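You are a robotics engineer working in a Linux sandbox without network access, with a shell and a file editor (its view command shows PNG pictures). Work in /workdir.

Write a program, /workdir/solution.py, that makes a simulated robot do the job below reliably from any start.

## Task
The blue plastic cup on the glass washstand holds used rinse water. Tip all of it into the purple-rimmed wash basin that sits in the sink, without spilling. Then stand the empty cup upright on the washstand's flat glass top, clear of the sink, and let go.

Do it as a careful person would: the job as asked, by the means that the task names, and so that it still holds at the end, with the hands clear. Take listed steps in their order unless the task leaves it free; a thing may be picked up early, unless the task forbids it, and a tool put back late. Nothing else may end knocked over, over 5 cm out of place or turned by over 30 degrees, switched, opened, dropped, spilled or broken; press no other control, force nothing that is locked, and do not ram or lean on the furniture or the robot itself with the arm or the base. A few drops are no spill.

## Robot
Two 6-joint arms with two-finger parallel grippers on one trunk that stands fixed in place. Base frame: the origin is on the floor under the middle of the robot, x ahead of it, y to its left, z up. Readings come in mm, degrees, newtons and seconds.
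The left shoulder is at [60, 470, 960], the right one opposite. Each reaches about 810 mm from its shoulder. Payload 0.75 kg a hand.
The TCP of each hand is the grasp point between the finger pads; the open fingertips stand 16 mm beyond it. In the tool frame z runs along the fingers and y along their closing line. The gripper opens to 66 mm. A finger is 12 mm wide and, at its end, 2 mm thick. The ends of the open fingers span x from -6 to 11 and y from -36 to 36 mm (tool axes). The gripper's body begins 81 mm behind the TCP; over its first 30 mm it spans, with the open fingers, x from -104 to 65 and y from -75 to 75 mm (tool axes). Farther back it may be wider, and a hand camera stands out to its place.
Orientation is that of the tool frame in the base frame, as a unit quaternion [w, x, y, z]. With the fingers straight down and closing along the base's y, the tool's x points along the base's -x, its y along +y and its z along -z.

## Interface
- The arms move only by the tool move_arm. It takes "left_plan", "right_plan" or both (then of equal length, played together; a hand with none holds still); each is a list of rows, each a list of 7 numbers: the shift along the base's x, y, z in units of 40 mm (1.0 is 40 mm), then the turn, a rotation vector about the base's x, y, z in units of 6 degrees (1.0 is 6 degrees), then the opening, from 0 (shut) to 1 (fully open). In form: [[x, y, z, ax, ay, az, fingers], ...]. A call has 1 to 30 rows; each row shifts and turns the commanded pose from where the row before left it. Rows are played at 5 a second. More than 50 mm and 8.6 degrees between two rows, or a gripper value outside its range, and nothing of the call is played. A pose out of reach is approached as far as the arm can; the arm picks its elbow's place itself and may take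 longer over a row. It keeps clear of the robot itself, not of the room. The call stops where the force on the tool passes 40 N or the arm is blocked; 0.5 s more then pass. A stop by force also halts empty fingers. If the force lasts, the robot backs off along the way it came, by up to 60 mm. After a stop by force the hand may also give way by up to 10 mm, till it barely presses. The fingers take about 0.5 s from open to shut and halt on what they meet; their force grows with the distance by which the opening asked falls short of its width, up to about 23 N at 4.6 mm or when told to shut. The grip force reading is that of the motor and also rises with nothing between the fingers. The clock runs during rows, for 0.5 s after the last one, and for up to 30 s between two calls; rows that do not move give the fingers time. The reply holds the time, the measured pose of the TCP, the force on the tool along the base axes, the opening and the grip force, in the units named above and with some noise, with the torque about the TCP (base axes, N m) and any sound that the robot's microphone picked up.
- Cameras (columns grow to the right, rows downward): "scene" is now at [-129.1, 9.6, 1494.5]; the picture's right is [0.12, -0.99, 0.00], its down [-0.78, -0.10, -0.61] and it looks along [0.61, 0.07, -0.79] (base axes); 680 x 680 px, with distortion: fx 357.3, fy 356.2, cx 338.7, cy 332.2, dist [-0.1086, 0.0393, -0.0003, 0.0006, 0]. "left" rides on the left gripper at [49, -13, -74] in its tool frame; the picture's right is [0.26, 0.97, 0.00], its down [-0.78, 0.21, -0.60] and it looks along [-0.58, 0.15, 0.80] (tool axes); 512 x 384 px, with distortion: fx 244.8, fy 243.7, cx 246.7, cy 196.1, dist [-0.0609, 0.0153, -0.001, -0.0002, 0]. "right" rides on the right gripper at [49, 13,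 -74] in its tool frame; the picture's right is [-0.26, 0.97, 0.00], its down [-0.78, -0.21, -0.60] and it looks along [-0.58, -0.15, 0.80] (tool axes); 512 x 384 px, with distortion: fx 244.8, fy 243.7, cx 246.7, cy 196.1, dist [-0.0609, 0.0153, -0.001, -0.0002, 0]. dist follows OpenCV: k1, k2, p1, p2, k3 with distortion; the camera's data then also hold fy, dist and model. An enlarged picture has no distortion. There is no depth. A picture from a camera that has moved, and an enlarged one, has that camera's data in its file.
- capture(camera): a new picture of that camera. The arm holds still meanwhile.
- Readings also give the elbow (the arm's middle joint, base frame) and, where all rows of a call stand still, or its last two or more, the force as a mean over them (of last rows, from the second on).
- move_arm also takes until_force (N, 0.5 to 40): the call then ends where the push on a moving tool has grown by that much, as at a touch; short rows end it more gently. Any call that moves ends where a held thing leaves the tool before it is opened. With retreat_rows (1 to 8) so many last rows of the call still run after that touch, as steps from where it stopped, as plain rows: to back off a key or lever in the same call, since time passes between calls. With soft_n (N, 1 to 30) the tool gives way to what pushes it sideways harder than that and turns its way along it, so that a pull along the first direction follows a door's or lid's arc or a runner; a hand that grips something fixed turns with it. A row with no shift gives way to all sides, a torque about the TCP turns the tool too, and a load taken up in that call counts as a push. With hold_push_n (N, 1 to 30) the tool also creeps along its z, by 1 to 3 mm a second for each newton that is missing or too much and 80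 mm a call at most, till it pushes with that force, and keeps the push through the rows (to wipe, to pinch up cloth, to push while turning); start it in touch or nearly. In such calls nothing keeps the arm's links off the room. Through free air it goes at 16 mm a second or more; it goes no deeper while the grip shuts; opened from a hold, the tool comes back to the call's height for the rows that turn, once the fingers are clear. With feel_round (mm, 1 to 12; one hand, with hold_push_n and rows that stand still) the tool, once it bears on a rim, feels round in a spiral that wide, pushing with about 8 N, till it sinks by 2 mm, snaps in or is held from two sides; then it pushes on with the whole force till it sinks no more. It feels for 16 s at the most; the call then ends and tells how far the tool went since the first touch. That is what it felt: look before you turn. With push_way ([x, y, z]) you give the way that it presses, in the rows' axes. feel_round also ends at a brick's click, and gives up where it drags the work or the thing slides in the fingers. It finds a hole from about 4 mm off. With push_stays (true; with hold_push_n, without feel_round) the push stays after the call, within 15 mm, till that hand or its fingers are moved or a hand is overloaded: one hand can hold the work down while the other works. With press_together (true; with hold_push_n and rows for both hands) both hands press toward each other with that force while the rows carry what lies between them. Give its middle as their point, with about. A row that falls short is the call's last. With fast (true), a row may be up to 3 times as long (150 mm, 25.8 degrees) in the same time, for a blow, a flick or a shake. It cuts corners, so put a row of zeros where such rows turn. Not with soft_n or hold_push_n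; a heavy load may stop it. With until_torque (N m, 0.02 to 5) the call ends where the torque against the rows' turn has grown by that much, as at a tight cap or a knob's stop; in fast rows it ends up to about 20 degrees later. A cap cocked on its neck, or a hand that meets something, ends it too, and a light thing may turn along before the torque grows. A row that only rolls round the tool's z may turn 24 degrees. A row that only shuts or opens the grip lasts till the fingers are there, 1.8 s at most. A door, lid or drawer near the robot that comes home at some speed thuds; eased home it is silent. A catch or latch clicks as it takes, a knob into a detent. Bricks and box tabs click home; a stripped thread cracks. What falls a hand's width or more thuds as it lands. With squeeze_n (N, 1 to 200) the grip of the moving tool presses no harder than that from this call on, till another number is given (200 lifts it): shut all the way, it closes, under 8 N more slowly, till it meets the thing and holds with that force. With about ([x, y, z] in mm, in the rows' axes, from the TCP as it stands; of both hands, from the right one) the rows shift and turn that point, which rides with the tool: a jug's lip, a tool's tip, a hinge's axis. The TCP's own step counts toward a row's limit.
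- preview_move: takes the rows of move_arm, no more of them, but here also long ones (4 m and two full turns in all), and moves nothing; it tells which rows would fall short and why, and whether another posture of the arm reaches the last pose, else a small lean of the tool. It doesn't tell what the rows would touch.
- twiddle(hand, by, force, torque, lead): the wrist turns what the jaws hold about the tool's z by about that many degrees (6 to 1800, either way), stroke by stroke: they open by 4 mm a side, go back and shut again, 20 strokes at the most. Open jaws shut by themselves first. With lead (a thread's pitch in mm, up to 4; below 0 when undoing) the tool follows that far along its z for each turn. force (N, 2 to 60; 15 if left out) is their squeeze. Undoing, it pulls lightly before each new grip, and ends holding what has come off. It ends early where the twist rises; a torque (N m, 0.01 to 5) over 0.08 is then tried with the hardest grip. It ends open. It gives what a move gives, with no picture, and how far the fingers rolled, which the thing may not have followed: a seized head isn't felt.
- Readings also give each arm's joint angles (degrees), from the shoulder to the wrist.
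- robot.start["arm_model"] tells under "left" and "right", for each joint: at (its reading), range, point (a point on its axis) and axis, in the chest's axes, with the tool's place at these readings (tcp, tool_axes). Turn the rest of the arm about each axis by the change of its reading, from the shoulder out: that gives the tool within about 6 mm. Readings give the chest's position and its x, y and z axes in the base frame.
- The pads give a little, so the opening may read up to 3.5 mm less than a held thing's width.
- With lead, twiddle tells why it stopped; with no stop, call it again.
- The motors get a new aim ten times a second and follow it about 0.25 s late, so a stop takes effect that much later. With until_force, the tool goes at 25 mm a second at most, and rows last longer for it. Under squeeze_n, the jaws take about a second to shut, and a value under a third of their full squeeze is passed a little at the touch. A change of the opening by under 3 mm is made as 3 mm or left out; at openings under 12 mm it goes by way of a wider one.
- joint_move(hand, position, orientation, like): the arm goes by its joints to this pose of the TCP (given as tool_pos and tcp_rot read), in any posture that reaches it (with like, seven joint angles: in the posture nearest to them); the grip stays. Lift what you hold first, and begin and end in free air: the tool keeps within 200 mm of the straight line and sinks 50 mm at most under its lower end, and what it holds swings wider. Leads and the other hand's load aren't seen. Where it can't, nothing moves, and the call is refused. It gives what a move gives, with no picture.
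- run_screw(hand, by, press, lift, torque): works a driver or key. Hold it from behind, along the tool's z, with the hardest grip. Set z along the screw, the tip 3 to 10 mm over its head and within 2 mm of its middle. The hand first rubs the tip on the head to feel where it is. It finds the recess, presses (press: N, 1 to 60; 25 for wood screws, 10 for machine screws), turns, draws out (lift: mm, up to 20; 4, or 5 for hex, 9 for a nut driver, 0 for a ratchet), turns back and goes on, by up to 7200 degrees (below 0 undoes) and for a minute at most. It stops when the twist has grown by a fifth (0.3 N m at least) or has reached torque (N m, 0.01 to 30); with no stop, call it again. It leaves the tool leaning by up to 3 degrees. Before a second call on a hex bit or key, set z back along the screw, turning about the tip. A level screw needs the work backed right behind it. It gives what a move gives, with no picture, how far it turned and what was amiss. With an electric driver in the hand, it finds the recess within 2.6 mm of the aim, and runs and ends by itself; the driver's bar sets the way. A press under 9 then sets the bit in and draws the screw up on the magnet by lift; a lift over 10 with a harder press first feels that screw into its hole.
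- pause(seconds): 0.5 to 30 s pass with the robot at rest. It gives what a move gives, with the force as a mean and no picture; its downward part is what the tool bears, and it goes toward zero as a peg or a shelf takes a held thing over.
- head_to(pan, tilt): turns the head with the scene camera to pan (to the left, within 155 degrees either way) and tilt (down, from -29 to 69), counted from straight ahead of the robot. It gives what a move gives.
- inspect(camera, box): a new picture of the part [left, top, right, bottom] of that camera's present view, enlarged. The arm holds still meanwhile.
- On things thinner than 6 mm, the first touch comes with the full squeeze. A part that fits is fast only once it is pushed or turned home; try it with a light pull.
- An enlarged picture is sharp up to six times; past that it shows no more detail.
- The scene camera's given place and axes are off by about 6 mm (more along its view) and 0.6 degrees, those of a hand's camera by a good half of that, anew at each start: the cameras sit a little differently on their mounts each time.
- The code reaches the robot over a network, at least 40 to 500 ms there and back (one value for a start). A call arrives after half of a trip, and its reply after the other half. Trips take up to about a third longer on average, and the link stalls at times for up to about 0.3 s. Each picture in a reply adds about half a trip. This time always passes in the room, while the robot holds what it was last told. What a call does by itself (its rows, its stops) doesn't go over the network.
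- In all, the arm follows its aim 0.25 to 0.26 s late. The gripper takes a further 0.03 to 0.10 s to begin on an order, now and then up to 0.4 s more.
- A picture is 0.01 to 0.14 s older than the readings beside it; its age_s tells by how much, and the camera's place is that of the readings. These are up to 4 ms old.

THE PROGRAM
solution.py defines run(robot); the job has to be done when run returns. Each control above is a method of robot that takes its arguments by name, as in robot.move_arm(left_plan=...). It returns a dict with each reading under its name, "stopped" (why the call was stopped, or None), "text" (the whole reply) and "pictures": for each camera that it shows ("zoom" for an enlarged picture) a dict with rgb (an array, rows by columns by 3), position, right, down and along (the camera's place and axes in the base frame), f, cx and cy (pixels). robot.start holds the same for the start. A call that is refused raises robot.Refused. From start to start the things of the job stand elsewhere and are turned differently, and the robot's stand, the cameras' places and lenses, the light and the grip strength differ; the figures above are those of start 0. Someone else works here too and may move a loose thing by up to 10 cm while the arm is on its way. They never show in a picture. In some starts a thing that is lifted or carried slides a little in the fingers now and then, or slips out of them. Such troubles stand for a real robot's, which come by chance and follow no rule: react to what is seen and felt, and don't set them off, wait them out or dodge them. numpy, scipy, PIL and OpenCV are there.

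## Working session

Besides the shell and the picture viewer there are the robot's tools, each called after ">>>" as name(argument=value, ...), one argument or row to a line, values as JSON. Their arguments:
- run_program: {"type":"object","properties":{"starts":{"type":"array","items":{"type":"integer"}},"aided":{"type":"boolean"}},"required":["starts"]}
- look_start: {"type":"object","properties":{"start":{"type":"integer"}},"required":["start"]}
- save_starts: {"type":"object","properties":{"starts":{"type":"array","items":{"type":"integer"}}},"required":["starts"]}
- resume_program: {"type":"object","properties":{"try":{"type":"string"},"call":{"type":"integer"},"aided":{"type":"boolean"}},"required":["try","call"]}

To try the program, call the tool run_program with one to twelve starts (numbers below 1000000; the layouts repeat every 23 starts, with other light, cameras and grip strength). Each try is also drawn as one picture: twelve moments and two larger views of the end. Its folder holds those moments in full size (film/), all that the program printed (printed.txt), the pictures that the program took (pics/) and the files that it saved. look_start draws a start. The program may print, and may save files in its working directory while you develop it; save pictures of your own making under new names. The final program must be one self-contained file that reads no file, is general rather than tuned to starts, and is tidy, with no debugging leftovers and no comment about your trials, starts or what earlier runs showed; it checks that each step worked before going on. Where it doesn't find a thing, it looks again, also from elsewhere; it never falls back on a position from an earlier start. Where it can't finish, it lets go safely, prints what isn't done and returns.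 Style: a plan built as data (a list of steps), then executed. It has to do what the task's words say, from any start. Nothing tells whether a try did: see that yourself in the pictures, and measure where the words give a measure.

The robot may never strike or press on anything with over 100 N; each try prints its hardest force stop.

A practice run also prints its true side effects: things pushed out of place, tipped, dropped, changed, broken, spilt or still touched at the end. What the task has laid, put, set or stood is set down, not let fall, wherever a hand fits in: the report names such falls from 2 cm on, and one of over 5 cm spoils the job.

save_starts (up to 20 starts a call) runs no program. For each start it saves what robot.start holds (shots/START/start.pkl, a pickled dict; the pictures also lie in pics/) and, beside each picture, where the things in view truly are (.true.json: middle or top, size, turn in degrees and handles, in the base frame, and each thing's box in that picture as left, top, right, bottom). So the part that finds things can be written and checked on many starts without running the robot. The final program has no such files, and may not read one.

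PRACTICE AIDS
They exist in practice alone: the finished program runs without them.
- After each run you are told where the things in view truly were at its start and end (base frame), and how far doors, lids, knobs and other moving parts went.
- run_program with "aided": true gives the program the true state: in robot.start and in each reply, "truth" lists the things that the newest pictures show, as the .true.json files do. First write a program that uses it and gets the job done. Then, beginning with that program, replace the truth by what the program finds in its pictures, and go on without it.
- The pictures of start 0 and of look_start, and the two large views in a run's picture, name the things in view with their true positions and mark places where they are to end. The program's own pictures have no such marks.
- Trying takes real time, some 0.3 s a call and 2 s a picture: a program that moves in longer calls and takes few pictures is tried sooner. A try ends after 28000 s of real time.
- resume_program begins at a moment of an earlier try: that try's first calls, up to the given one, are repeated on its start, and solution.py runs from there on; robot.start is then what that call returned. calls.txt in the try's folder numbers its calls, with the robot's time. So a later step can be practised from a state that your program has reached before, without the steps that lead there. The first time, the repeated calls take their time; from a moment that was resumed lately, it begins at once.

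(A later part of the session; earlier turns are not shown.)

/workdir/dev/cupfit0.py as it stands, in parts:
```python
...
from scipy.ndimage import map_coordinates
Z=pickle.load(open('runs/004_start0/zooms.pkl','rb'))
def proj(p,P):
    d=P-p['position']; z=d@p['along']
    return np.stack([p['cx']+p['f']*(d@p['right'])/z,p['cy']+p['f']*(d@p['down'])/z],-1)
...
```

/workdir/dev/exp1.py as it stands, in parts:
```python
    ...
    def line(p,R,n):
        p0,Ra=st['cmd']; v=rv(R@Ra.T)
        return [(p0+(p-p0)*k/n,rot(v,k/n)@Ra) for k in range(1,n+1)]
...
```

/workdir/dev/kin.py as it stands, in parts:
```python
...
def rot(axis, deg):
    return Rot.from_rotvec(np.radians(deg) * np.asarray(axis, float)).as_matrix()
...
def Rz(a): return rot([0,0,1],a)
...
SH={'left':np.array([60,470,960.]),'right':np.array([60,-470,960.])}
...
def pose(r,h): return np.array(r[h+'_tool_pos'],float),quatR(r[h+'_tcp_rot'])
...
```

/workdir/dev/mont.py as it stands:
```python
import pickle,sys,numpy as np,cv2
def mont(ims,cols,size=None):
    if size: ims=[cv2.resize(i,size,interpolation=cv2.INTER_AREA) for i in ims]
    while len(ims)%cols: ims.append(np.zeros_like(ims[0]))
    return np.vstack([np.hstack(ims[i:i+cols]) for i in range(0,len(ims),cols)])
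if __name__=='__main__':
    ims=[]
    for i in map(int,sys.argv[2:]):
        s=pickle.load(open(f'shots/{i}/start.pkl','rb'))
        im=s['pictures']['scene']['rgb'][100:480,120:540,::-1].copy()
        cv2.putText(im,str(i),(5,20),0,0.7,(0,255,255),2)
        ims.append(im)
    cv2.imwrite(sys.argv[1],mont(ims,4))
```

View /workdir/out/a.png

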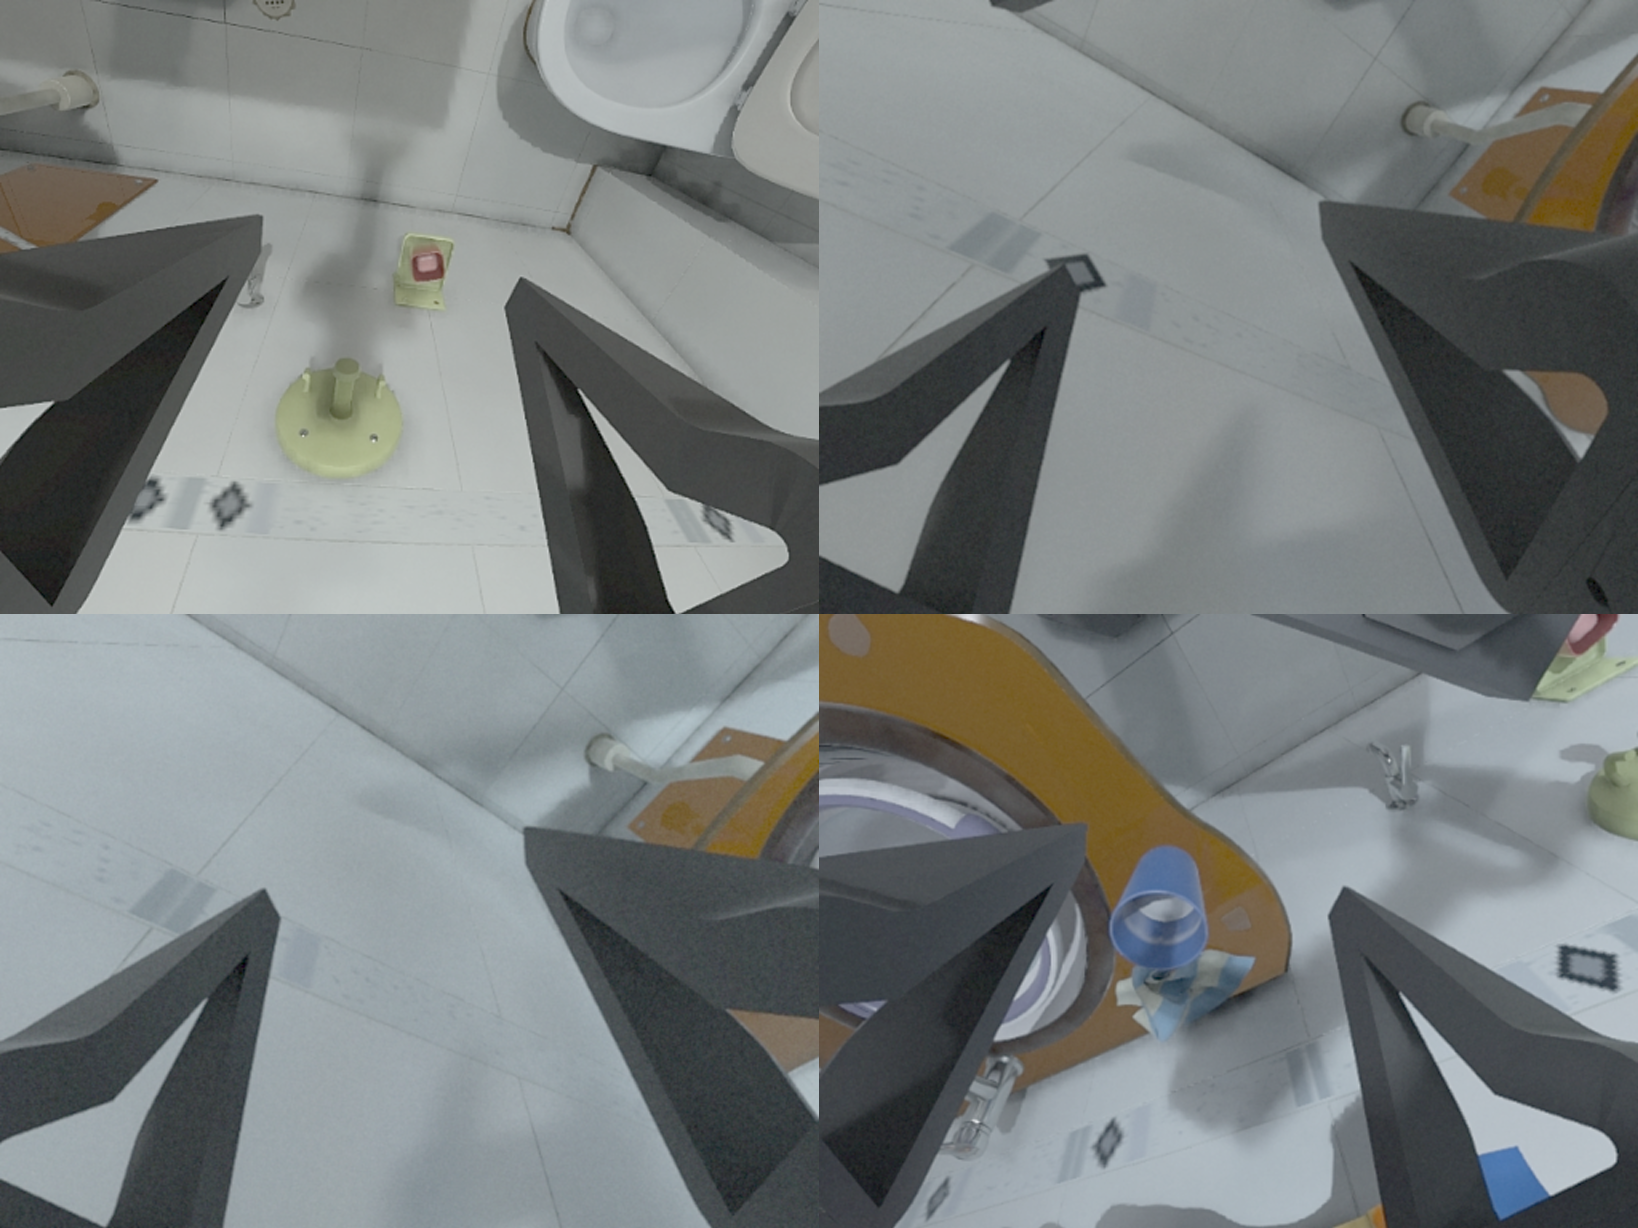

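```bash
cd /workdir; python3 - <<'E'
import pickle,cv2,numpy as np,sys
sys.path.insert(0,'dev')
from kin import *
from mont import mont
np.set_printoptions(precision=3,suppress=True)
def proj(p,P):
    d=P-p['position']; z=d@p['along']; x=(d@p['right'])/z; y=(d@p['down'])/z
    k1,k2,p1,p2,k3=p.get('dist',np.zeros(5)); r2=x*x+y*y; g=1+k1*r2+k2*r2*r2
    xd=x*g+2*p1*x*y+p2*(r2+2*x*x); yd=y*g+p1*(r2+2*y*y)+2*p2*x*y
    return np.stack([p['cx']+p['f']*xd,p['cy']+p.get('fy',p['f'])*yd],-1),z
ims=[]
for i,h in ((7,'left'),(1,'right')):
    s=pickle.load(open(f'shots/{i}/start.pkl','rb'))
    p=s['pictures'][h]; t,R=pose(s,h)
    print(R.T@(p['position']-t),R.T@p['right'],R.T@p['down'],R.T@p['along'])
    for y in (-33.5,33.5):
        Z,X=np.meshgrid(np.arange(-80,25,1/7),np.arange(-45,45,1/7))
        P=np.stack([X,np.full_like(X,y),Z],-1)@R.T+t
        uv,z=proj(p,P)
        im=cv2.remap(p['rgb'][...,::-1],uv[...,0].astype(np.float32),uv[...,1].astype(np.float32),cv2.INTER_CUBIC)
        im=(255*(im/255.)**0.5).astype(np.uint8)
        for zz in range(-80,25,10): cv2.line(im,((zz+80)*7,0),((zz+80)*7,700),(0,255,255) if zz==0 else (0,120,0),1); cv2.putText(im,str(zz),((zz+80)*7,12),0,.4,(0,0,255))
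        for xx in range(-40,45,10): cv2.line(im,(0,(xx+45)*7),(800,(xx+45)*7),(0,255,255) if xx==0 else (0,120,0),1); cv2.putText(im,str(xx),(0,(xx+45)*7),0,.4,(0,0,255))
        ims.append(im)
cv2.imwrite('out/a.png',mont(ims,2))
for i in range(0,23):
    s=pickle.load(open(f'shots/{i}/start.pkl','rb'))
    for h in ('left',):
        p=s['pictures'][h]; t,R=pose(s,h)
        print(R.T@(p['position']-t),R.T@p['along'],p['f'],p['cx'],p['cy'],p['dist'])
E
```

```text
[ 47.429 -13.255 -75.05 ] [ 0.256  0.967 -0.   ] [-0.777  0.205 -0.595] [-0.576  0.152  0.803]
[ 49.423  12.449 -74.53 ] [-0.257  0.966  0.   ] [-0.775 -0.206 -0.598] [-0.577 -0.154  0.802]
[ 48.876 -12.097 -74.91 ] [-0.578  0.152  0.802] 244.8 246.7 196.1 [-0.061  0.015 -0.001 -0.     0.   ]
[ 48.002 -12.399 -75.069] [-0.576  0.152  0.803] 244.8 246.7 196.1 [-0.061  0.015 -0.001 -0.     0.   ]
[ 49.175 -13.047 -75.183] [-0.577  0.154  0.802] 244.8 246.7 196.1 [-0.061  0.015 -0.001 -0.     0.   ]
[ 48.349 -13.4   -74.765] [-0.578  0.154  0.802] 244.8 246.7 196.1 [-0.061  0.015 -0.001 -0.     0.   ]
[ 48.829 -12.146 -75.433] [-0.576  0.153  0.803] 244.8 246.7 196.1 [-0.061  0.015 -0.001 -0.     0.   ]
[ 49.102 -12.05  -75.034] [-0.578  0.154  0.802] 244.8 246.7 196.1 [-0.061  0.015 -0.001 -0.     0.   ]
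[ 49.554 -12.1   -75.504] [-0.577  0.151  0.803] 244.8 246.7 196.1 [-0.061  0.015 -0.001 -0.     0.   ]
[ 47.429 -13.255 -75.05 ] [-0.576  0.152  0.803] 244.8 246.7 196.1 [-0.061  0.015 -0.001 -0.     0.   ]
[ 47.979 -13.654 -75.041] [-0.577  0.153  0.802] 244.8 246.7 196.1 [-0.061  0.015 -0.001 -0.     0.   ]
[ 48.049 -12.3   -74.763] [-0.577  0.153  0.802] 244.8 246.7 196.1 [-0.061  0.015 -0.001 -0.     0.   ]
[ 49.025 -13.397 -75.161] [-0.574  0.155  0.804] 244.8 246.7 196.1 [-0.061  0.015 -0.001 -0.     0.   ]
[ 48.851 -13.449 -74.99 ] [-0.576  0.152  0.803] 244.8 246.7 196.1 [-0.061  0.015 -0.001 -0.     0.   ]
[ 47.777 -12.694 -75.171] [-0.578  0.153  0.802] 244.8 246.7 196.1 [-0.061  0.015 -0.001 -0.     0.   ]
[ 49.149 -12.75  -74.732] [-0.576  0.153  0.803] 244.8 246.7 196.1 [-0.061  0.015 -0.001 -0.     0.   ]
[ 49.926 -12.349 -74.926] [-0.576  0.152  0.803] 244.8 246.7 196.1 [-0.061  0.015 -0.001 -0.     0.   ]
[ 48.05  -12.9   -74.965] [-0.578  0.152  0.802] 244.8 246.7 196.1 [-0.061  0.015 -0.001 -0.     0.   ]
[ 48.198 -12.652 -74.594] [-0.577  0.154  0.802] 244.8 246.7 196.1 [-0.061  0.015 -0.001 -0.     0.   ]
[ 48.    -12.05  -74.792] [-0.577  0.15   0.803] 244.8 246.7 196.1 [-0.061  0.015 -0.001 -0.     0.   ]
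[ 49.752 -12.598 -75.254] [-0.578  0.151  0.802] 244.8 246.7 196.1 [-0.061  0.015 -0.001 -0.     0.   ]
[ 48.028 -11.954 -75.342] [-0.578  0.152  0.801] 244.8 246.7 196.1 [-0.061  0.015 -0.001 -0.     0.   ]
[ 49.323 -13.249 -74.786] [-0.576  0.15   0.804] 244.8 246.7 196.1 [-0.061  0.015 -0.001 -0.     0.   ]
[ 48.527 -11.996 -75.159] [-0.576  0.155  0.803] 244.8 246.7 196.1 [-0.061  0.015 -0.001 -0.     0.   ]
[ 47.652 -11.748 -75.187] [-0.579  0.152  0.801] 244.8 246.7 196.1 [-0.061  0.015 -0.001 -0.     0.   ]
```

View /workdir/out/a.png

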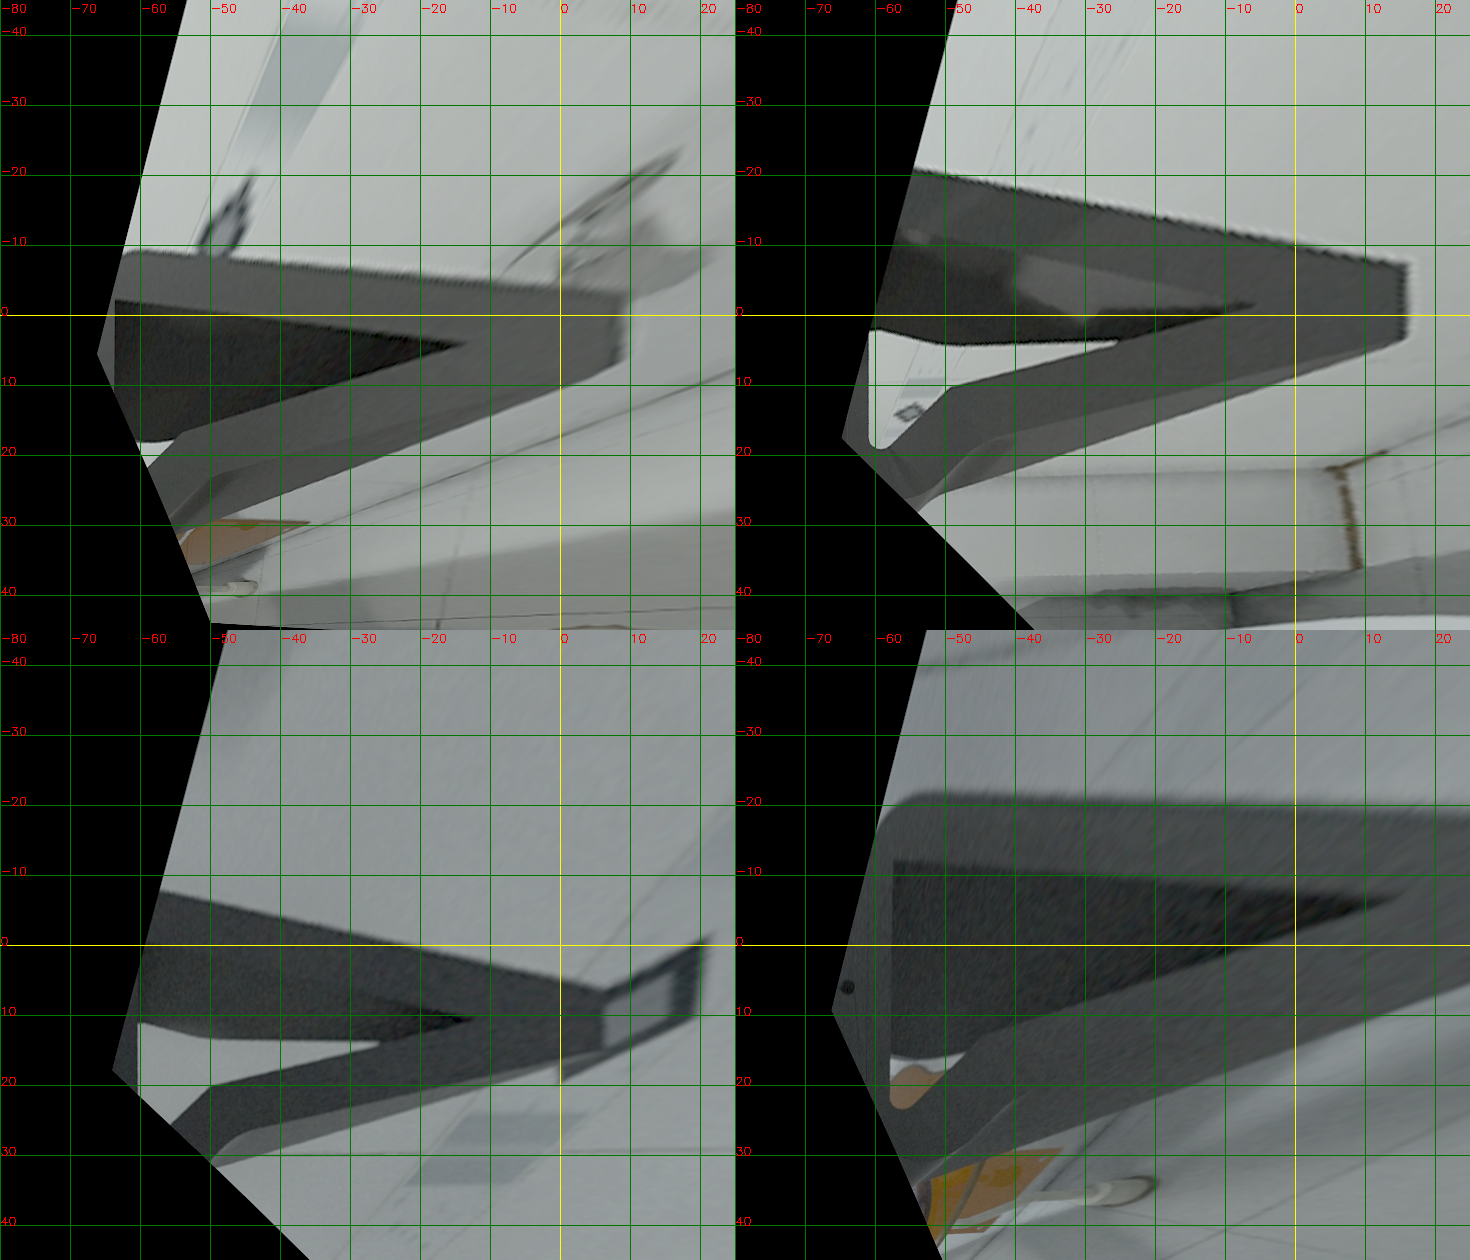

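```bash
cd /workdir; cat > dev/fingers.py <<'E'
import pickle,cv2,numpy as np,sys,os
sys.path.insert(0,'dev')
from kin import *
from mont import mont
from scipy.ndimage import map_coordinates
from scipy.optimize import least_squares
np.set_printoptions(precision=2,suppress=True,linewidth=200)
def projc(p,C):
    x=C[...,0]/C[...,2]; y=C[...,1]/C[...,2]
    k1,k2,p1,p2,k3=p.get('dist',np.zeros(5)); r2=x*x+y*y; g=1+k1*r2+k2*r2*r2
    xd=x*g+2*p1*x*y+p2*(r2+2*x*x); yd=y*g+p1*(r2+2*y*y)+2*p2*x*y
    return np.stack([p['cx']+p['f']*xd,p['cy']+p.get('fy',p['f'])*yd],-1)
D=[]
for i in sorted(map(int,os.listdir('shots'))):
    s=pickle.load(open(f'shots/{i}/start.pkl','rb'))
    for h in SH:
        p=s['pictures'][h]; t,R=pose(s,h)
        D.append(dict(i=i,h=h,p=p,pos=R.T@(p['position']-t),A=R.T@np.c_[p['right'],p['down'],p['along']]))
NOM={}
for h in SH:
    NOM[h]=(np.mean([d['pos'] for d in D if d['h']==h],0),Rot.from_matrix([d['A'] for d in D if d['h']==h]).mean().as_matrix())
    print(h,NOM[h][0],NOM[h][1].T.round(4).tolist())
# shape: A0(tip -x), A1(base -x), B0(tip +x), B1(base +x)
shape=np.array([[-5,33.5,15],[-15.5,33.5,-45],[5,35,15],[16,47,-42.]])
def segs(shape,s):
    S=shape*[1,s,1]
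    return [(S[0],S[1],np.linspace(.04,1,24)),(S[2],S[3],np.linspace(.04,1,24)),(S[0],S[2],np.linspace(.25,.75,5))]
def model(shape):
    P=[];T=[];I=[]
    for s in (-1,1):
        for a,b,t in segs(shape,s):
            P.append(a+(b-a)*t[:,None]); T.append(np.tile((b-a)/np.linalg.norm(b-a),(len(t),1))); I.append(np.tile((shape*[1,s,1]).mean(0),(len(t),1)))
    return np.vstack(P),np.vstack(T),np.vstack(I)
def view(d,x,P):
    pos,A=NOM[d['h']]
    return projc(d['p'],(P-pos-x[:3])@(rot(x[3:],1)@A))
def normals(d,x,M):
    P,T,I=M; u=view(d,x,P); t=view(d,x,P+T*.1)-u; n=np.c_[t[:,1],-t[:,0]]; n/=np.linalg.norm(n,axis=1)[:,None]
    n*=np.sign(((u-view(d,x,I))*n).sum(1))[:,None]
    return u,n
def samp(g,u): return map_coordinates(g,[u[...,1],u[...,0]],order=1,mode='nearest')
for d in D:
    g=cv2.GaussianBlur(d['p']['rgb'].astype(np.float32).max(2),(0,0),0.8); d['g']=g; L=np.log(cv2.GaussianBlur(g,(0,0),1.5)+10)
    M=model(shape); u,n=normals(d,np.zeros(6),M); pos,A=NOM[d['h']]
    G=np.stack(np.meshgrid(*[np.arange(-10,10.1,1)]*3),-1).reshape(-1,3)
    U=projc(d['p'],(M[0][None]-pos-G[:,None])@A)
    sc=np.clip(samp(L,U+4*n)-samp(L,U-4*n),-.6,.6).mean(1)
    d['x']=np.r_[G[sc.argmax()],0,0,0]; d['sc']=sc.max()
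for it,W in enumerate((8,5,3,3)):
    M=model(shape)
    for d in D:
        u,n=normals(d,d['x'],M); k=np.arange(-W,W+.01,.25)
        v=samp(d['g'],u[:,None]+k[None,:,None]*n[:,None]); g=np.gradient(v,axis=1)
        j=g.argmax(1); e=u+k[j][:,None]*n
        d['ok']=(g.max(1)>1.0)&(e[:,0]>2)&(e[:,0]<509)&(e[:,1]>2)&(e[:,1]<381); d['e']=e; d['n']=n
    def res1(d,x,P):
        r=((view(d,x,P)-d['e'])*d['n']).sum(1)*d['ok']
        return np.r_[np.sign(r)*np.sqrt(2*(np.sqrt(1+(r/.4)**2)-1)),x[:3]/3*2,x[3:]/.3*2]
    def unpack(s):
        S=shape.copy(); S[0]=s[0:3]; S[1,:2]=s[3:5]; S[2]=s[5:8]; S[3,:2]=s[8:10]; return S
    s0=np.r_[shape[0],shape[1,:2],shape[2],shape[3,:2]]
    def res(v):
        P=model(unpack(v[:10]))[0]
        return np.concatenate([res1(d,v[10+6*k:16+6*k],P) for k,d in enumerate(D)])
    from scipy.sparse import lil_matrix
    m=len(M[0])+6; Sp=lil_matrix((m*len(D),10+6*len(D)),dtype=int); Sp[:,:10]=1
    for k in range(len(D)): Sp[k*m:(k+1)*m,10+6*k:16+6*k]=1
    o=least_squares(res,np.concatenate([s0]+[d['x'] for d in D]),jac_sparsity=Sp,max_nfev=40,x_scale='jac')
    shape=unpack(o.x[:10])
    for k,d in enumerate(D): d['x']=o.x[10+6*k:16+6*k]
    print(shape.tolist(),o.cost)
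X=np.array([d['x'] for d in D]); print(X.mean(0),X.std(0))
M=model(shape); ims=[]
for d in D:
    r=((view(d,d['x'],M[0])-d['e'])*d['n']).sum(1)[d['ok']]
    print(d['i'],d['h'],d['x'],round(d['sc'],2),d['ok'].sum(),np.median(np.abs(r)).round(2),(np.abs(r)<.7).mean().round(2))
for d in D[:12]:
    im=(255*(d['p']['rgb'][...,::-1]/255.)**.6).astype(np.uint8).copy()
    for a in view(d,d['x'],M[0]): cv2.circle(im,tuple(np.round(a).astype(int)),1,(0,0,255),-1)
    ims.append(im)
cv2.imwrite('out/a.png',mont(ims,3))
E
time python3 dev/fingers.py
```

```text
left [ 48.63 -12.78 -75.06] [[0.2562, 0.9666, 0.0006], [-0.7757, 0.206, -0.5965], [-0.5767, 0.1524, 0.8026]]
right [ 48.57  12.85 -74.49] [[-0.256, 0.9667, 0.0002], [-0.7755, -0.2052, -0.5971], [-0.5772, -0.1529, 0.8022]]
[[8.0329374474884, 27.2183249121721, -0.06669325201855937], [-7.427995347732396, 31.256287761874752, -45.0], [15.243142151611728, 28.18867502418725, 1.9035736597586355], [25.004515693512058, 43.203592108664445, -42.0]] 9066.578154202958
[[6.580586714753697, 28.058973973837194, 1.5334167594141501], [-9.535886515744629, 32.342627208144776, -45.0], [14.92453183543458, 28.45142576834603, 2.56101042065096], [24.32539748133934, 46.07862165853586, -42.0]] 4064.3116051452516
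[[6.0241315325274725, 28.420534567646285, 2.4843509578318295], [-10.414164485207442, 32.78741965756712, -45.0], [14.523193582013462, 28.793198507340072, 3.4991586301089637], [24.0242101656558, 47.167502086322166, -42.0]] 2795.8870388079486
[[5.901618783996095, 28.501032045032993, 2.7272995426970703], [-10.616155447794638, 32.887316805889526, -45.0], [14.440926923116029, 28.86405316699086, 3.695214103089159], [23.94671268097712, 47.43930679831614, -42.0]] 2743.362573222972
[ 0.    0.25 -0.   -0.07  0.    0.09] [2.22 2.66 3.21 0.14 0.16 0.31]
0 left [-4.54  2.21  6.7  -0.01 -0.03 -0.23] 0.47 98 0.23 0.98
0 right [ 1.46 -2.25  1.53 -0.03  0.09  0.01] 0.46 99 0.13 0.99
1 left [-3.03 -3.74  0.33 -0.26  0.07  0.05] 0.46 96 0.18 0.97
1 right [-0.95  2.57 -0.39 -0.01  0.07 -0.12] 0.5 103 0.22 0.94
2 left [-0.3   5.25  7.51 -0.02 -0.07  1.11] 0.44 89 0.24 0.9
2 right [ 1.75 -1.71  1.33 -0.11  0.19 -0.16] 0.49 103 0.11 1.0
3 left [-3.17  1.13  1.85 -0.16 -0.19 -0.2 ] 0.5 103 0.22 0.97
3 right [-1.32 -5.12  0.56 -0.24  0.05  0.4 ] 0.5 98 0.12 0.98
4 left [-2.4   3.82 -0.38  0.01 -0.42 -0.03] 0.49 98 0.2 0.94
4 right [ 1.69 -3.09 -0.09 -0.08 -0.03  0.44] 0.51 101 0.22 0.96
5 left [ 0.16  1.66 -3.37  0.   -0.42 -0.22] 0.46 99 0.21 0.9
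5 right [-3.2  -4.88  5.11 -0.11 -0.04  0.18] 0.51 99 0.16 1.0
6 left [ 2.38  3.38 -2.49 -0.34 -0.01 -0.01] 0.47 102 0.19 0.98
6 right [-4.31 -3.02  0.99 -0.06 -0.05 -0.07] 0.51 100 0.19 0.95
7 left [ 2.52  1.94  1.9  -0.2   0.12 -0.16] 0.51 103 0.08 0.99
7 right [ 0.44 -2.59 -3.21 -0.29  0.04  0.05] 0.42 100 0.24 0.9
8 left [ 0.69  5.75 -2.    0.11  0.23 -0.16] 0.45 95 0.22 0.86
8 right [-1.76 -2.85 -0.83  0.05  0.09  0.22] 0.52 103 0.22 0.97
9 left [ 2.48 -1.69 -4.63  0.25 -0.08 -0.38] 0.43 95 0.22 0.97
9 right [-2.4  -3.18 -0.22  0.01  0.14  0.1 ] 0.48 99 0.15 0.9
10 left [-1.83  0.69 -1.32  0.21 -0.06 -0.3 ] 0.44 94 0.17 0.97
10 right [ 4.55 -1.62 -5.49 -0.05  0.09  0.26] 0.51 106 0.15 0.96
11 left [ 2.7   0.76 -0.73  0.08  0.05 -0.17] 0.49 104 0.2 0.98
11 right [ 3.84 -1.85 -4.64 -0.04  0.1   0.22] 0.48 102 0.14 1.0
12 left [ 2.6   1.46 -0.03 -0.02  0.17 -0.24] 0.47 102 0.23 0.95
12 right [ 0.82 -2.61  0.08 -0.03 -0.1   0.27] 0.49 103 0.15 0.96
13 left [-1.66  1.16  1.23 -0.08 -0.02  0.13] 0.48 99 0.12 0.93
13 right [ 0.26 -2.29 -3.09 -0.06  0.36  0.24] 0.5 103 0.22 1.0
14 left [-1.98  3.43  0.39 -0.04 -0.34  0.62] 0.45 88 0.25 0.88
14 right [-1.12 -2.1  -1.05 -0.17 -0.15 -0.  ] 0.52 104 0.08 1.0
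15 left [ 3.57 -2.02 -5.63  0.15 -0.28  0.03] 0.49 103 0.17 0.98
15 right [ 0.62  1.12  0.32 -0.09 -0.11  0.14] 0.46 101 0.22 0.91
16 left [-0.47  0.49 -0.31 -0.01 -0.05 -0.14] 0.49 103 0.2 0.99
16 right [-0.77 -2.97  0.2  -0.23  0.06  0.1 ] 0.48 102 0.11 0.92
17 left [-2.07  1.78  0.94  0.08 -0.09 -0.38] 0.46 97 0.2 0.91
17 right [-2.95  0.2   1.46 -0.15 -0.03  0.13] 0.5 101 0.17 0.98
18 left [-2.83  1.22  4.66 -0.08  0.18 -0.18] 0.44 94 0.18 0.99
18 right [-0.46  1.95 -7.07 -0.08 -0.28  0.24] 0.54 106 0.17 0.99
19 left [ 1.55 -0.6  -5.57  0.03  0.08 -0.21] 0.42 96 0.15 0.94
19 right [ 4.43 -4.28 -1.05 -0.13 -0.23  0.28] 0.48 104 0.16 0.98
20 left [-4.48  2.84  4.21  0.24  0.02 -0.35] 0.49 99 0.22 0.92
20 right [-0.67 -1.82  0.18 -0.16  0.3   0.23] 0.49 102 0.13 0.96
21 left [-0.24  2.94  4.85  0.15  0.01  0.84] 0.43 94 0.24 0.94
21 right [ 0.81 -0.01 -3.06  0.05 -0.07 -0.14] 0.52 106 0.17 0.95
22 left [-3.49  5.83  9.52 -0.13 -0.19  0.82] 0.45 86 0.23 0.9
22 right [ 0.95 -4.38  0.98  0.24  0.23  0.14] 0.5 102 0.15 0.98
23 left [-0.01  4.28  1.39 -0.13 -0.04 -0.04] 0.44 93 0.21 0.85
23 right [ 0.05 -0.7   3.43 -0.11 -0.14  0.41] 0.46 101 0.21 0.97
24 left [-2.56  1.22 -0.51 -0.26 -0.02 -0.08] 0.51 103 0.2 0.97
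24 right [-2.8   0.04 -1.69 -0.18 -0.05  0.05] 0.49 101 0.21 0.96
30 left [ 1.85  4.36  2.65 -0.19 -0.07 -0.35] 0.53 102 0.12 0.99
30 right [ 1.62  0.71 -3.06 -0.13 -0.03  0.02] 0.43 95 0.2 0.96
46 left [ 0.64  4.74  1.22 -0.17  0.01  0.97] 0.43 88 0.22 0.93
46 right [ 1.26  0.58  0.06 -0.18  0.12  0.5 ] 0.46 101 0.15 0.97
47 left [-1.16  0.28  7.48 -0.11 -0.32  0.21] 0.35 46 0.37 0.54
47 right [-1.05  0.99 -0.21 -0.24 -0.05 -0.19] 0.5 102 0.08 0.98
48 left [-0.82  0.59 -0.89 -0.16  0.03  0.1 ] 0.46 100 0.17 0.97
48 right [-1.01 -0.57  1.07  0.08 -0.08  0.22] 0.51 102 0.06 0.98
49 left [ 0.21  1.41  0.32  0.02 -0.04 -0.19] 0.49 103 0.19 0.98
49 right [-0.95 -1.81  0.82  0.22  0.12  0.17] 0.48 99 0.07 0.94
50 left [ 0.62  2.73  2.28 -0.28 -0.25  0.73] 0.45 86 0.21 0.97
50 right [ 2.45 -0.87 -1.83  0.21 -0.05  0.06] 0.51 104 0.11 0.97
51 left [ 1.24  1.84 -1.06 -0.29 -0.07 -0.06] 0.44 98 0.2 0.95
51 right [ 0.56  0.49 -2.48 -0.15  0.06  0.23] 0.52 106 0.19 0.98
52 left [ 1.79  1.1  -0.94 -0.39  0.1  -0.12] 0.49 101 0.21 0.98
52 right [ 3.47  0.69 -0.34 -0.29  0.28  0.34] 0.46 103 0.16 0.98
53 left [-2.49  1.65  1.71 -0.14  0.09 -0.04] 0.51 103 0.15 1.0
53 right [-3.78 -1.3   3.09  0.   -0.13  0.28] 0.36 89 0.15 0.97
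54 left [ 1.37  4.51 -0.86 -0.23  0.11  0.12] 0.44 96 0.18 1.0
54 right [ 2.96  0.84 -7.28 -0.05  0.25  0.12] 0.52 102 0.12 0.98
55 left [ 1.88  3.07  2.53 -0.04  0.08 -0.11] 0.49 102 0.13 0.98
55 right [-0.04 -4.4  -1.39 -0.28  0.05  0.25] 0.47 98 0.06 0.95
56 left [ 0.32  2.97  4.32  0.04  0.12 -0.37] 0.43 92 0.17 0.99
56 right [ 0.61 -1.   -4.33  0.01  0.14  0.21] 0.52 105 0.17 0.98
76 left [ 2.03  1.79 -3.51 -0.12  0.25 -0.25] 0.53 102 0.2 1.0
76 right [ 4.2  -3.79 -2.26 -0.15  0.07  0.19] 0.38 97 0.2 0.95
real	0m24.283s
user	0m24.003s
sys	0m0.368s
```

View /workdir/out/a.png

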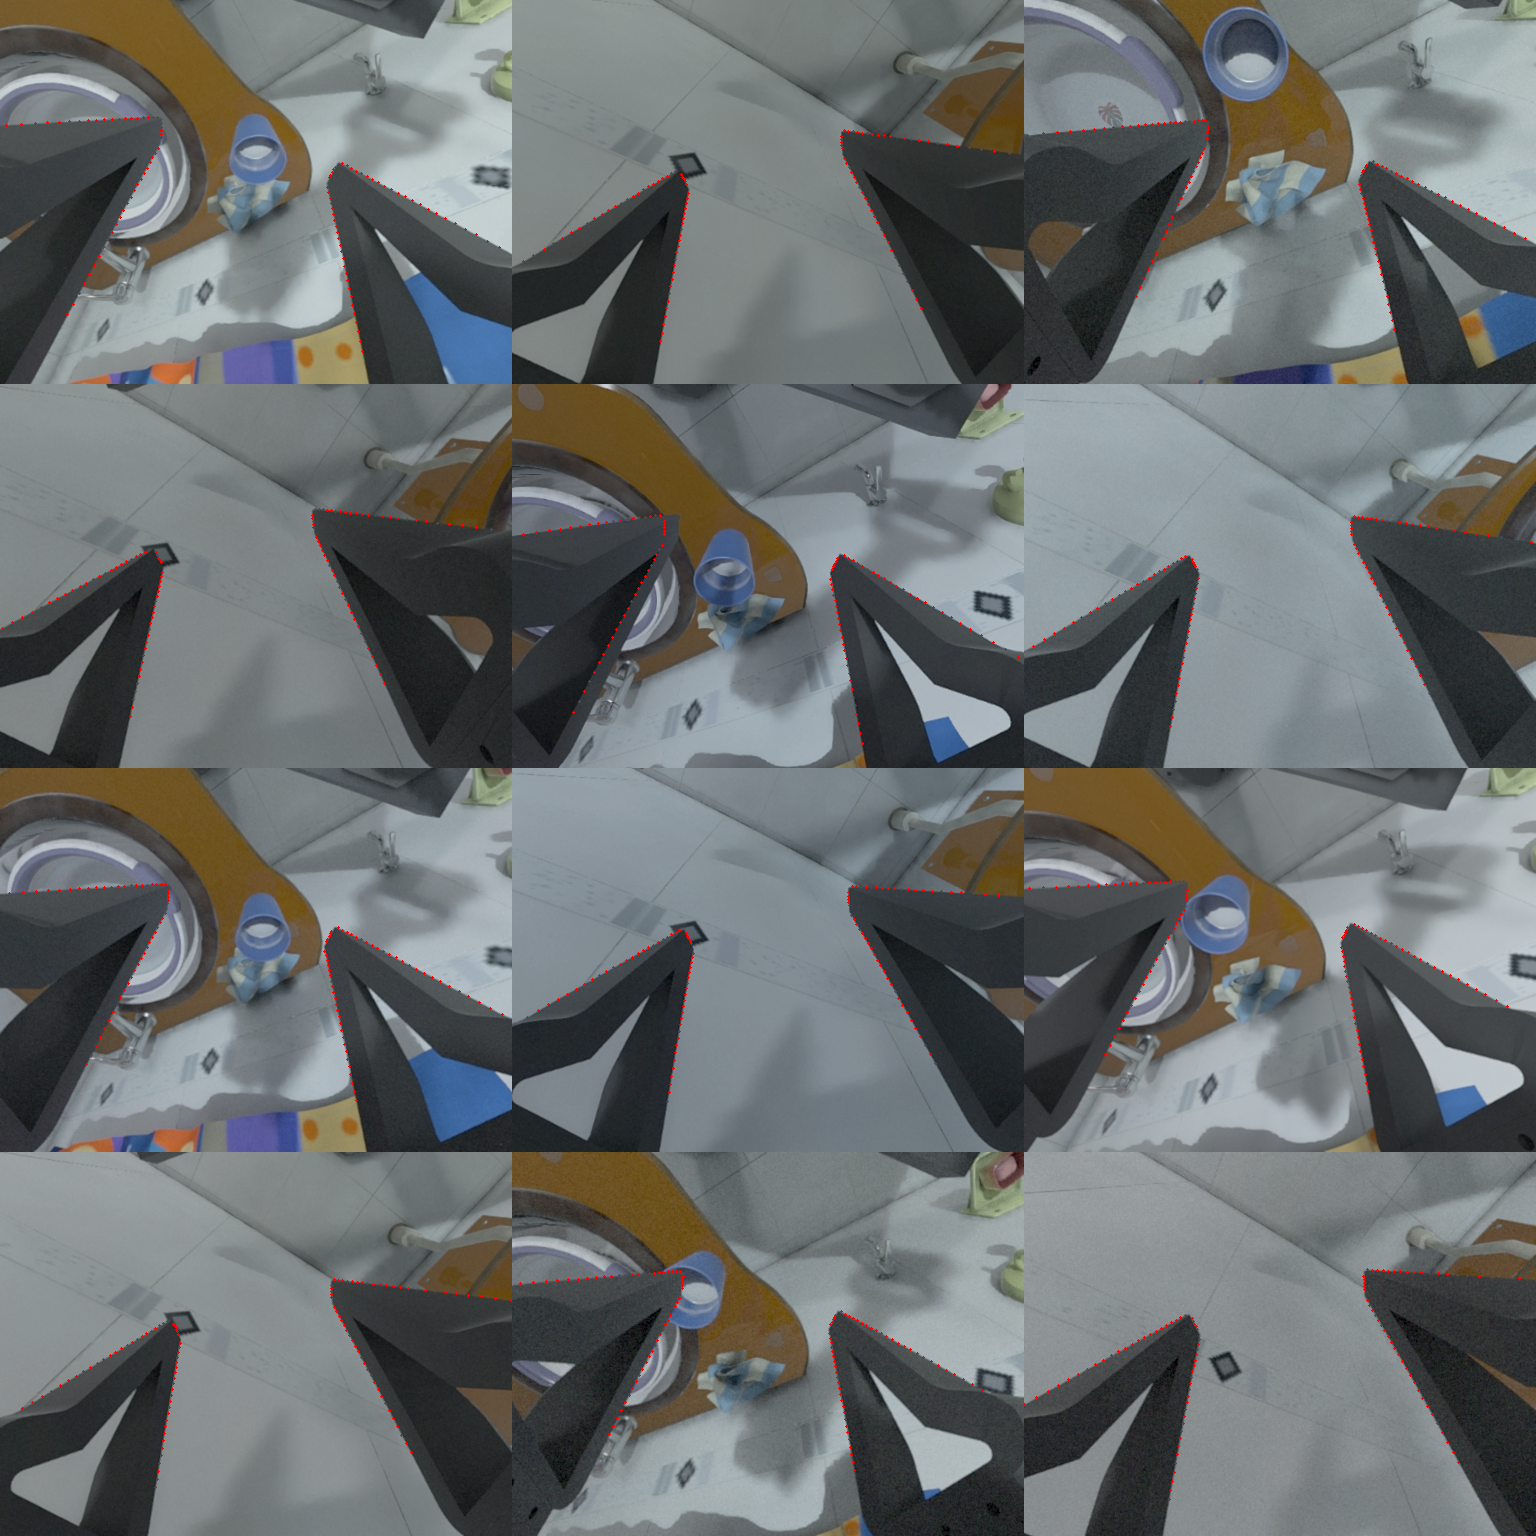

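```bash
cd /workdir; python3 - <<'E'
s=open('dev/fingers.py').read()
s=s.replace("shape=np.array([[-5,33.5,15],[-15.5,33.5,-45],[5,35,15],[16,47,-42.]])","shape=np.array([[-1.5,33.4,16],[-20.8,38.6,-40],[8.5,33.9,17],[19.6,55.7,-36.]])")
s=s.replace("S[0]=s[0:3];","S[0,:2]=s[0:2];").replace("for it,W in enumerate((8,5,3,3)):","for it,W in enumerate((5,3,3)):")
s=s.replace("for d in D[:12]:","for d in sorted(D,key=lambda d:d['ok'].sum())[:6]:")
open('dev/fingers.py','w').write(s)
E
python3 dev/fingers.py | awk 'NR<=7 || /left/' | head -50
```

```text
left [ 48.63 -12.78 -75.06] [[0.2562, 0.9666, 0.0006], [-0.7757, 0.206, -0.5965], [-0.5767, 0.1524, 0.8026]]
right [ 48.57  12.85 -74.49] [[-0.256, 0.9667, 0.0002], [-0.7755, -0.2052, -0.5971], [-0.5772, -0.1529, 0.8022]]
[[-1.1271106808443954, 33.19196599050194, 16.0], [-20.397945636832567, 38.28829170911759, -40.0], [8.797326642813845, 33.63067787535911, 17.19373750675737], [19.873869067512857, 55.2513360808558, -36.0]] 3651.9376330208624
[[-1.1372609297145877, 33.214746220264026, 16.0], [-20.381053771704973, 38.29221273346261, -40.0], [8.813954588021883, 33.647081342813344, 17.084914517684812], [19.87427522086093, 55.188411745114756, -36.0]] 2686.516572694891
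[[-1.1590435236746006, 33.22521739950603, 16.0], [-20.40620158029999, 38.30569996301294, -40.0], [8.789547882148923, 33.661233058242075, 17.148741927591455], [19.86117793952309, 55.2300608682771, -36.0]] 2663.434302922119
[ 0.01  0.29  0.3  -0.07  0.    0.07] [2.73 2.15 3.79 0.15 0.15 0.29]
0 left [-5.26  0.57  8.21  0.04 -0.04 -0.2 ] 0.57 99 0.22 0.99
1 left [-4.92 -2.64  6.89 -0.16  0.01  0.9 ] 0.53 92 0.24 0.92
2 left [-0.33  4.08  9.12  0.01 -0.05  1.14] 0.5 89 0.25 0.91
3 left [-3.61 -0.77  2.49 -0.13 -0.22 -0.18] 0.59 103 0.22 0.96
4 left [-2.77  2.44 -0.05  0.06 -0.41 -0.01] 0.54 98 0.2 0.92
5 left [ 0.13  0.01 -3.48  0.03 -0.36 -0.14] 0.54 99 0.23 0.91
6 left [ 2.81  1.81 -2.42 -0.35 -0.03 -0.02] 0.55 102 0.21 0.99
7 left [ 3.    0.29  2.53 -0.15  0.13 -0.11] 0.59 102 0.03 0.99
8 left [ 0.8   4.55 -1.83  0.1   0.23 -0.17] 0.54 93 0.23 0.91
9 left [ 2.97 -3.95 -4.98  0.3  -0.12 -0.33] 0.51 95 0.24 0.96
10 left [-4.12  2.94  6.44  0.25 -0.1   0.71] 0.51 89 0.24 0.88
11 left [ 3.22 -1.21 -0.51  0.08  0.04 -0.15] 0.57 104 0.13 0.98
12 left [ 3.09 -0.28  0.3   0.03  0.18 -0.19] 0.58 102 0.22 0.95
13 left [-1.9  -0.67  1.81 -0.04 -0.02  0.15] 0.57 99 0.21 0.94
14 left [-0.24 -1.76 -6.53  0.06 -0.34 -0.21] 0.52 93 0.22 0.96
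15 left [ 4.19 -4.68 -6.15  0.06 -0.29 -0.03] 0.56 102 0.22 0.97
16 left [-0.49 -1.48  0.    0.02 -0.06 -0.12] 0.57 103 0.22 0.99
17 left [-2.36 -0.07  1.49  0.06 -0.12 -0.38] 0.53 97 0.24 0.9
18 left [-3.23 -0.61  5.83 -0.05  0.15 -0.16] 0.53 94 0.22 0.98
19 left [ 1.78 -2.93 -6.06 -0.01  0.1  -0.25] 0.51 98 0.19 0.92
20 left [-5.17  1.24  5.31  0.25  0.   -0.34] 0.59 99 0.24 0.89
21 left [-0.21  1.41  6.07  0.18 -0.01  0.87] 0.55 95 0.25 0.96
22 left [-1.96  0.32  3.73 -0.16 -0.08 -0.32] 0.51 93 0.2 0.97
23 left [-0.    2.96  1.94 -0.08 -0.01 -0.01] 0.51 93 0.23 0.86
24 left [-2.91 -0.6  -0.3  -0.21 -0.03 -0.06] 0.57 103 0.21 0.98
30 left [ 2.2   2.96  3.42 -0.18 -0.06 -0.35] 0.58 102 0.2 0.99
46 left [ 2.92 -0.76 -5.8  -0.21  0.07 -0.08] 0.52 95 0.22 0.87
47 left [-6.67  1.99  8.62  0.25  0.02  0.07] 0.44 76 0.23 0.99
48 left [-0.9  -1.33 -0.72 -0.11  0.03  0.14] 0.54 100 0.22 0.94
49 left [ 0.28 -0.37  0.81  0.05 -0.05 -0.16] 0.58 103 0.2 0.98
50 left [ 0.73  1.13  3.06 -0.25 -0.24  0.74] 0.49 86 0.23 0.95
51 left [ 1.4   0.06 -0.79 -0.28 -0.03 -0.06] 0.54 98 0.22 0.95
52 left [ 2.11 -0.69 -0.75 -0.32  0.11 -0.09] 0.57 101 0.22 0.98
53 left [-2.84 -0.1   2.37 -0.08  0.07 -0.01] 0.58 103 0.06 0.99
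54 left [ 1.71  3.33 -0.69 -0.15  0.08  0.18] 0.55 96 0.23 1.0
55 left [ 2.24  1.42  3.31 -0.06  0.07 -0.12] 0.58 101 0.11 0.96
56 left [ 0.42  1.31  5.41  0.04  0.09 -0.39] 0.51 92 0.13 0.97
76 left [ 2.35  0.05 -3.68 -0.1   0.28 -0.23] 0.59 102 0.22 0.99
```

View /workdir/out/a.png

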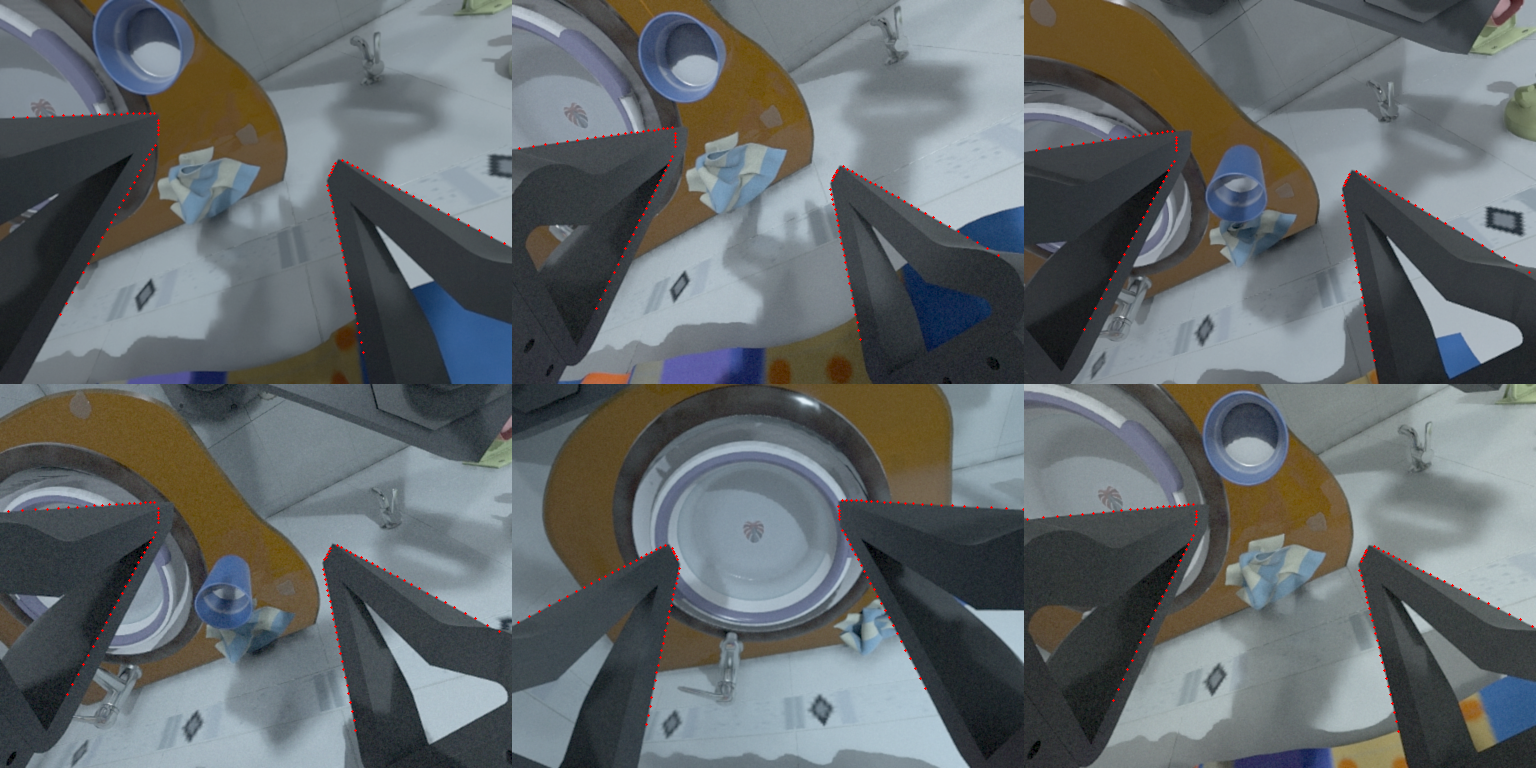

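```bash
cd /workdir; cat > dev/rect.py <<'E'
import pickle,cv2,numpy as np,sys,os,json
sys.path.insert(0,'dev')
from kin import *
from mont import mont
def proj(p,P):
    d=P-p['position']; z=d@p['along']; x=(d@p['right'])/z; y=(d@p['down'])/z
    k1,k2,p1,p2,k3=p.get('dist',np.zeros(5)); r2=x*x+y*y; g=1+k1*r2+k2*r2*r2
    xd=x*g+2*p1*x*y+p2*(r2+2*x*x); yd=y*g+p1*(r2+2*y*y)+2*p2*x*y
    return np.stack([p['cx']+p['f']*xd,p['cy']+p.get('fy',p['f'])*yd],-1)
def rect(p,c,yaw,z,ext=400,res=1):
    X,Y=np.meshgrid(np.arange(-ext,ext,res),np.arange(ext,-ext,-res))
    P=np.stack([X,Y,np.zeros_like(X)],-1)@Rz(yaw).T+[c[0],c[1],z]
    uv=proj(p,P).astype(np.float32)
    return cv2.remap(p['rgb'],uv[...,0],uv[...,1],cv2.INTER_CUBIC)
def grid(im,ext=400):
    im=(255*(im[...,::-1]/255.)**.6).astype(np.uint8).copy()
    for v in range(-ext,ext,50):
        cv2.line(im,(v+ext,0),(v+ext,2*ext),(0,160,0),1); cv2.line(im,(0,ext-v),(2*ext,ext-v),(0,160,0),1)
        cv2.putText(im,str(v),(v+ext,12),0,.4,(0,0,255)); cv2.putText(im,str(v),(0,ext-v),0,.4,(0,0,255))
    return im
if __name__=='__main__':
    A=[];B=[]
    for i in sorted(map(int,os.listdir('shots'))):
        s=pickle.load(open(f'shots/{i}/start.pkl','rb'))
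        t={o['name']:o for o in json.load(open(f'shots/{i}/pics/000_scene.true.json'))['things']}
        b=t['purple-rimmed wash basin'];w=t['amber glass washstand']
        A.append(rect(s['pictures']['scene'],b['centre'],w['yaw'],880)); B.append(rect(s['pictures']['scene'],b['centre'],w['yaw'],902))
    Z=pickle.load(open('runs/004_start0/zooms.pkl','rb'))[1]['pictures']['zoom']
    s=pickle.load(open('shots/53/start.pkl','rb'))
    cv2.imwrite('out/a.png',mont([grid(np.mean(A,0)),grid(np.mean(B,0)),grid(rect(Z,[486,107],-45,880)),grid(rect(s['pictures']['right'],[420,-268],-90,880))],2))
E
python3 dev/rect.py
```

```text
(no output)
```

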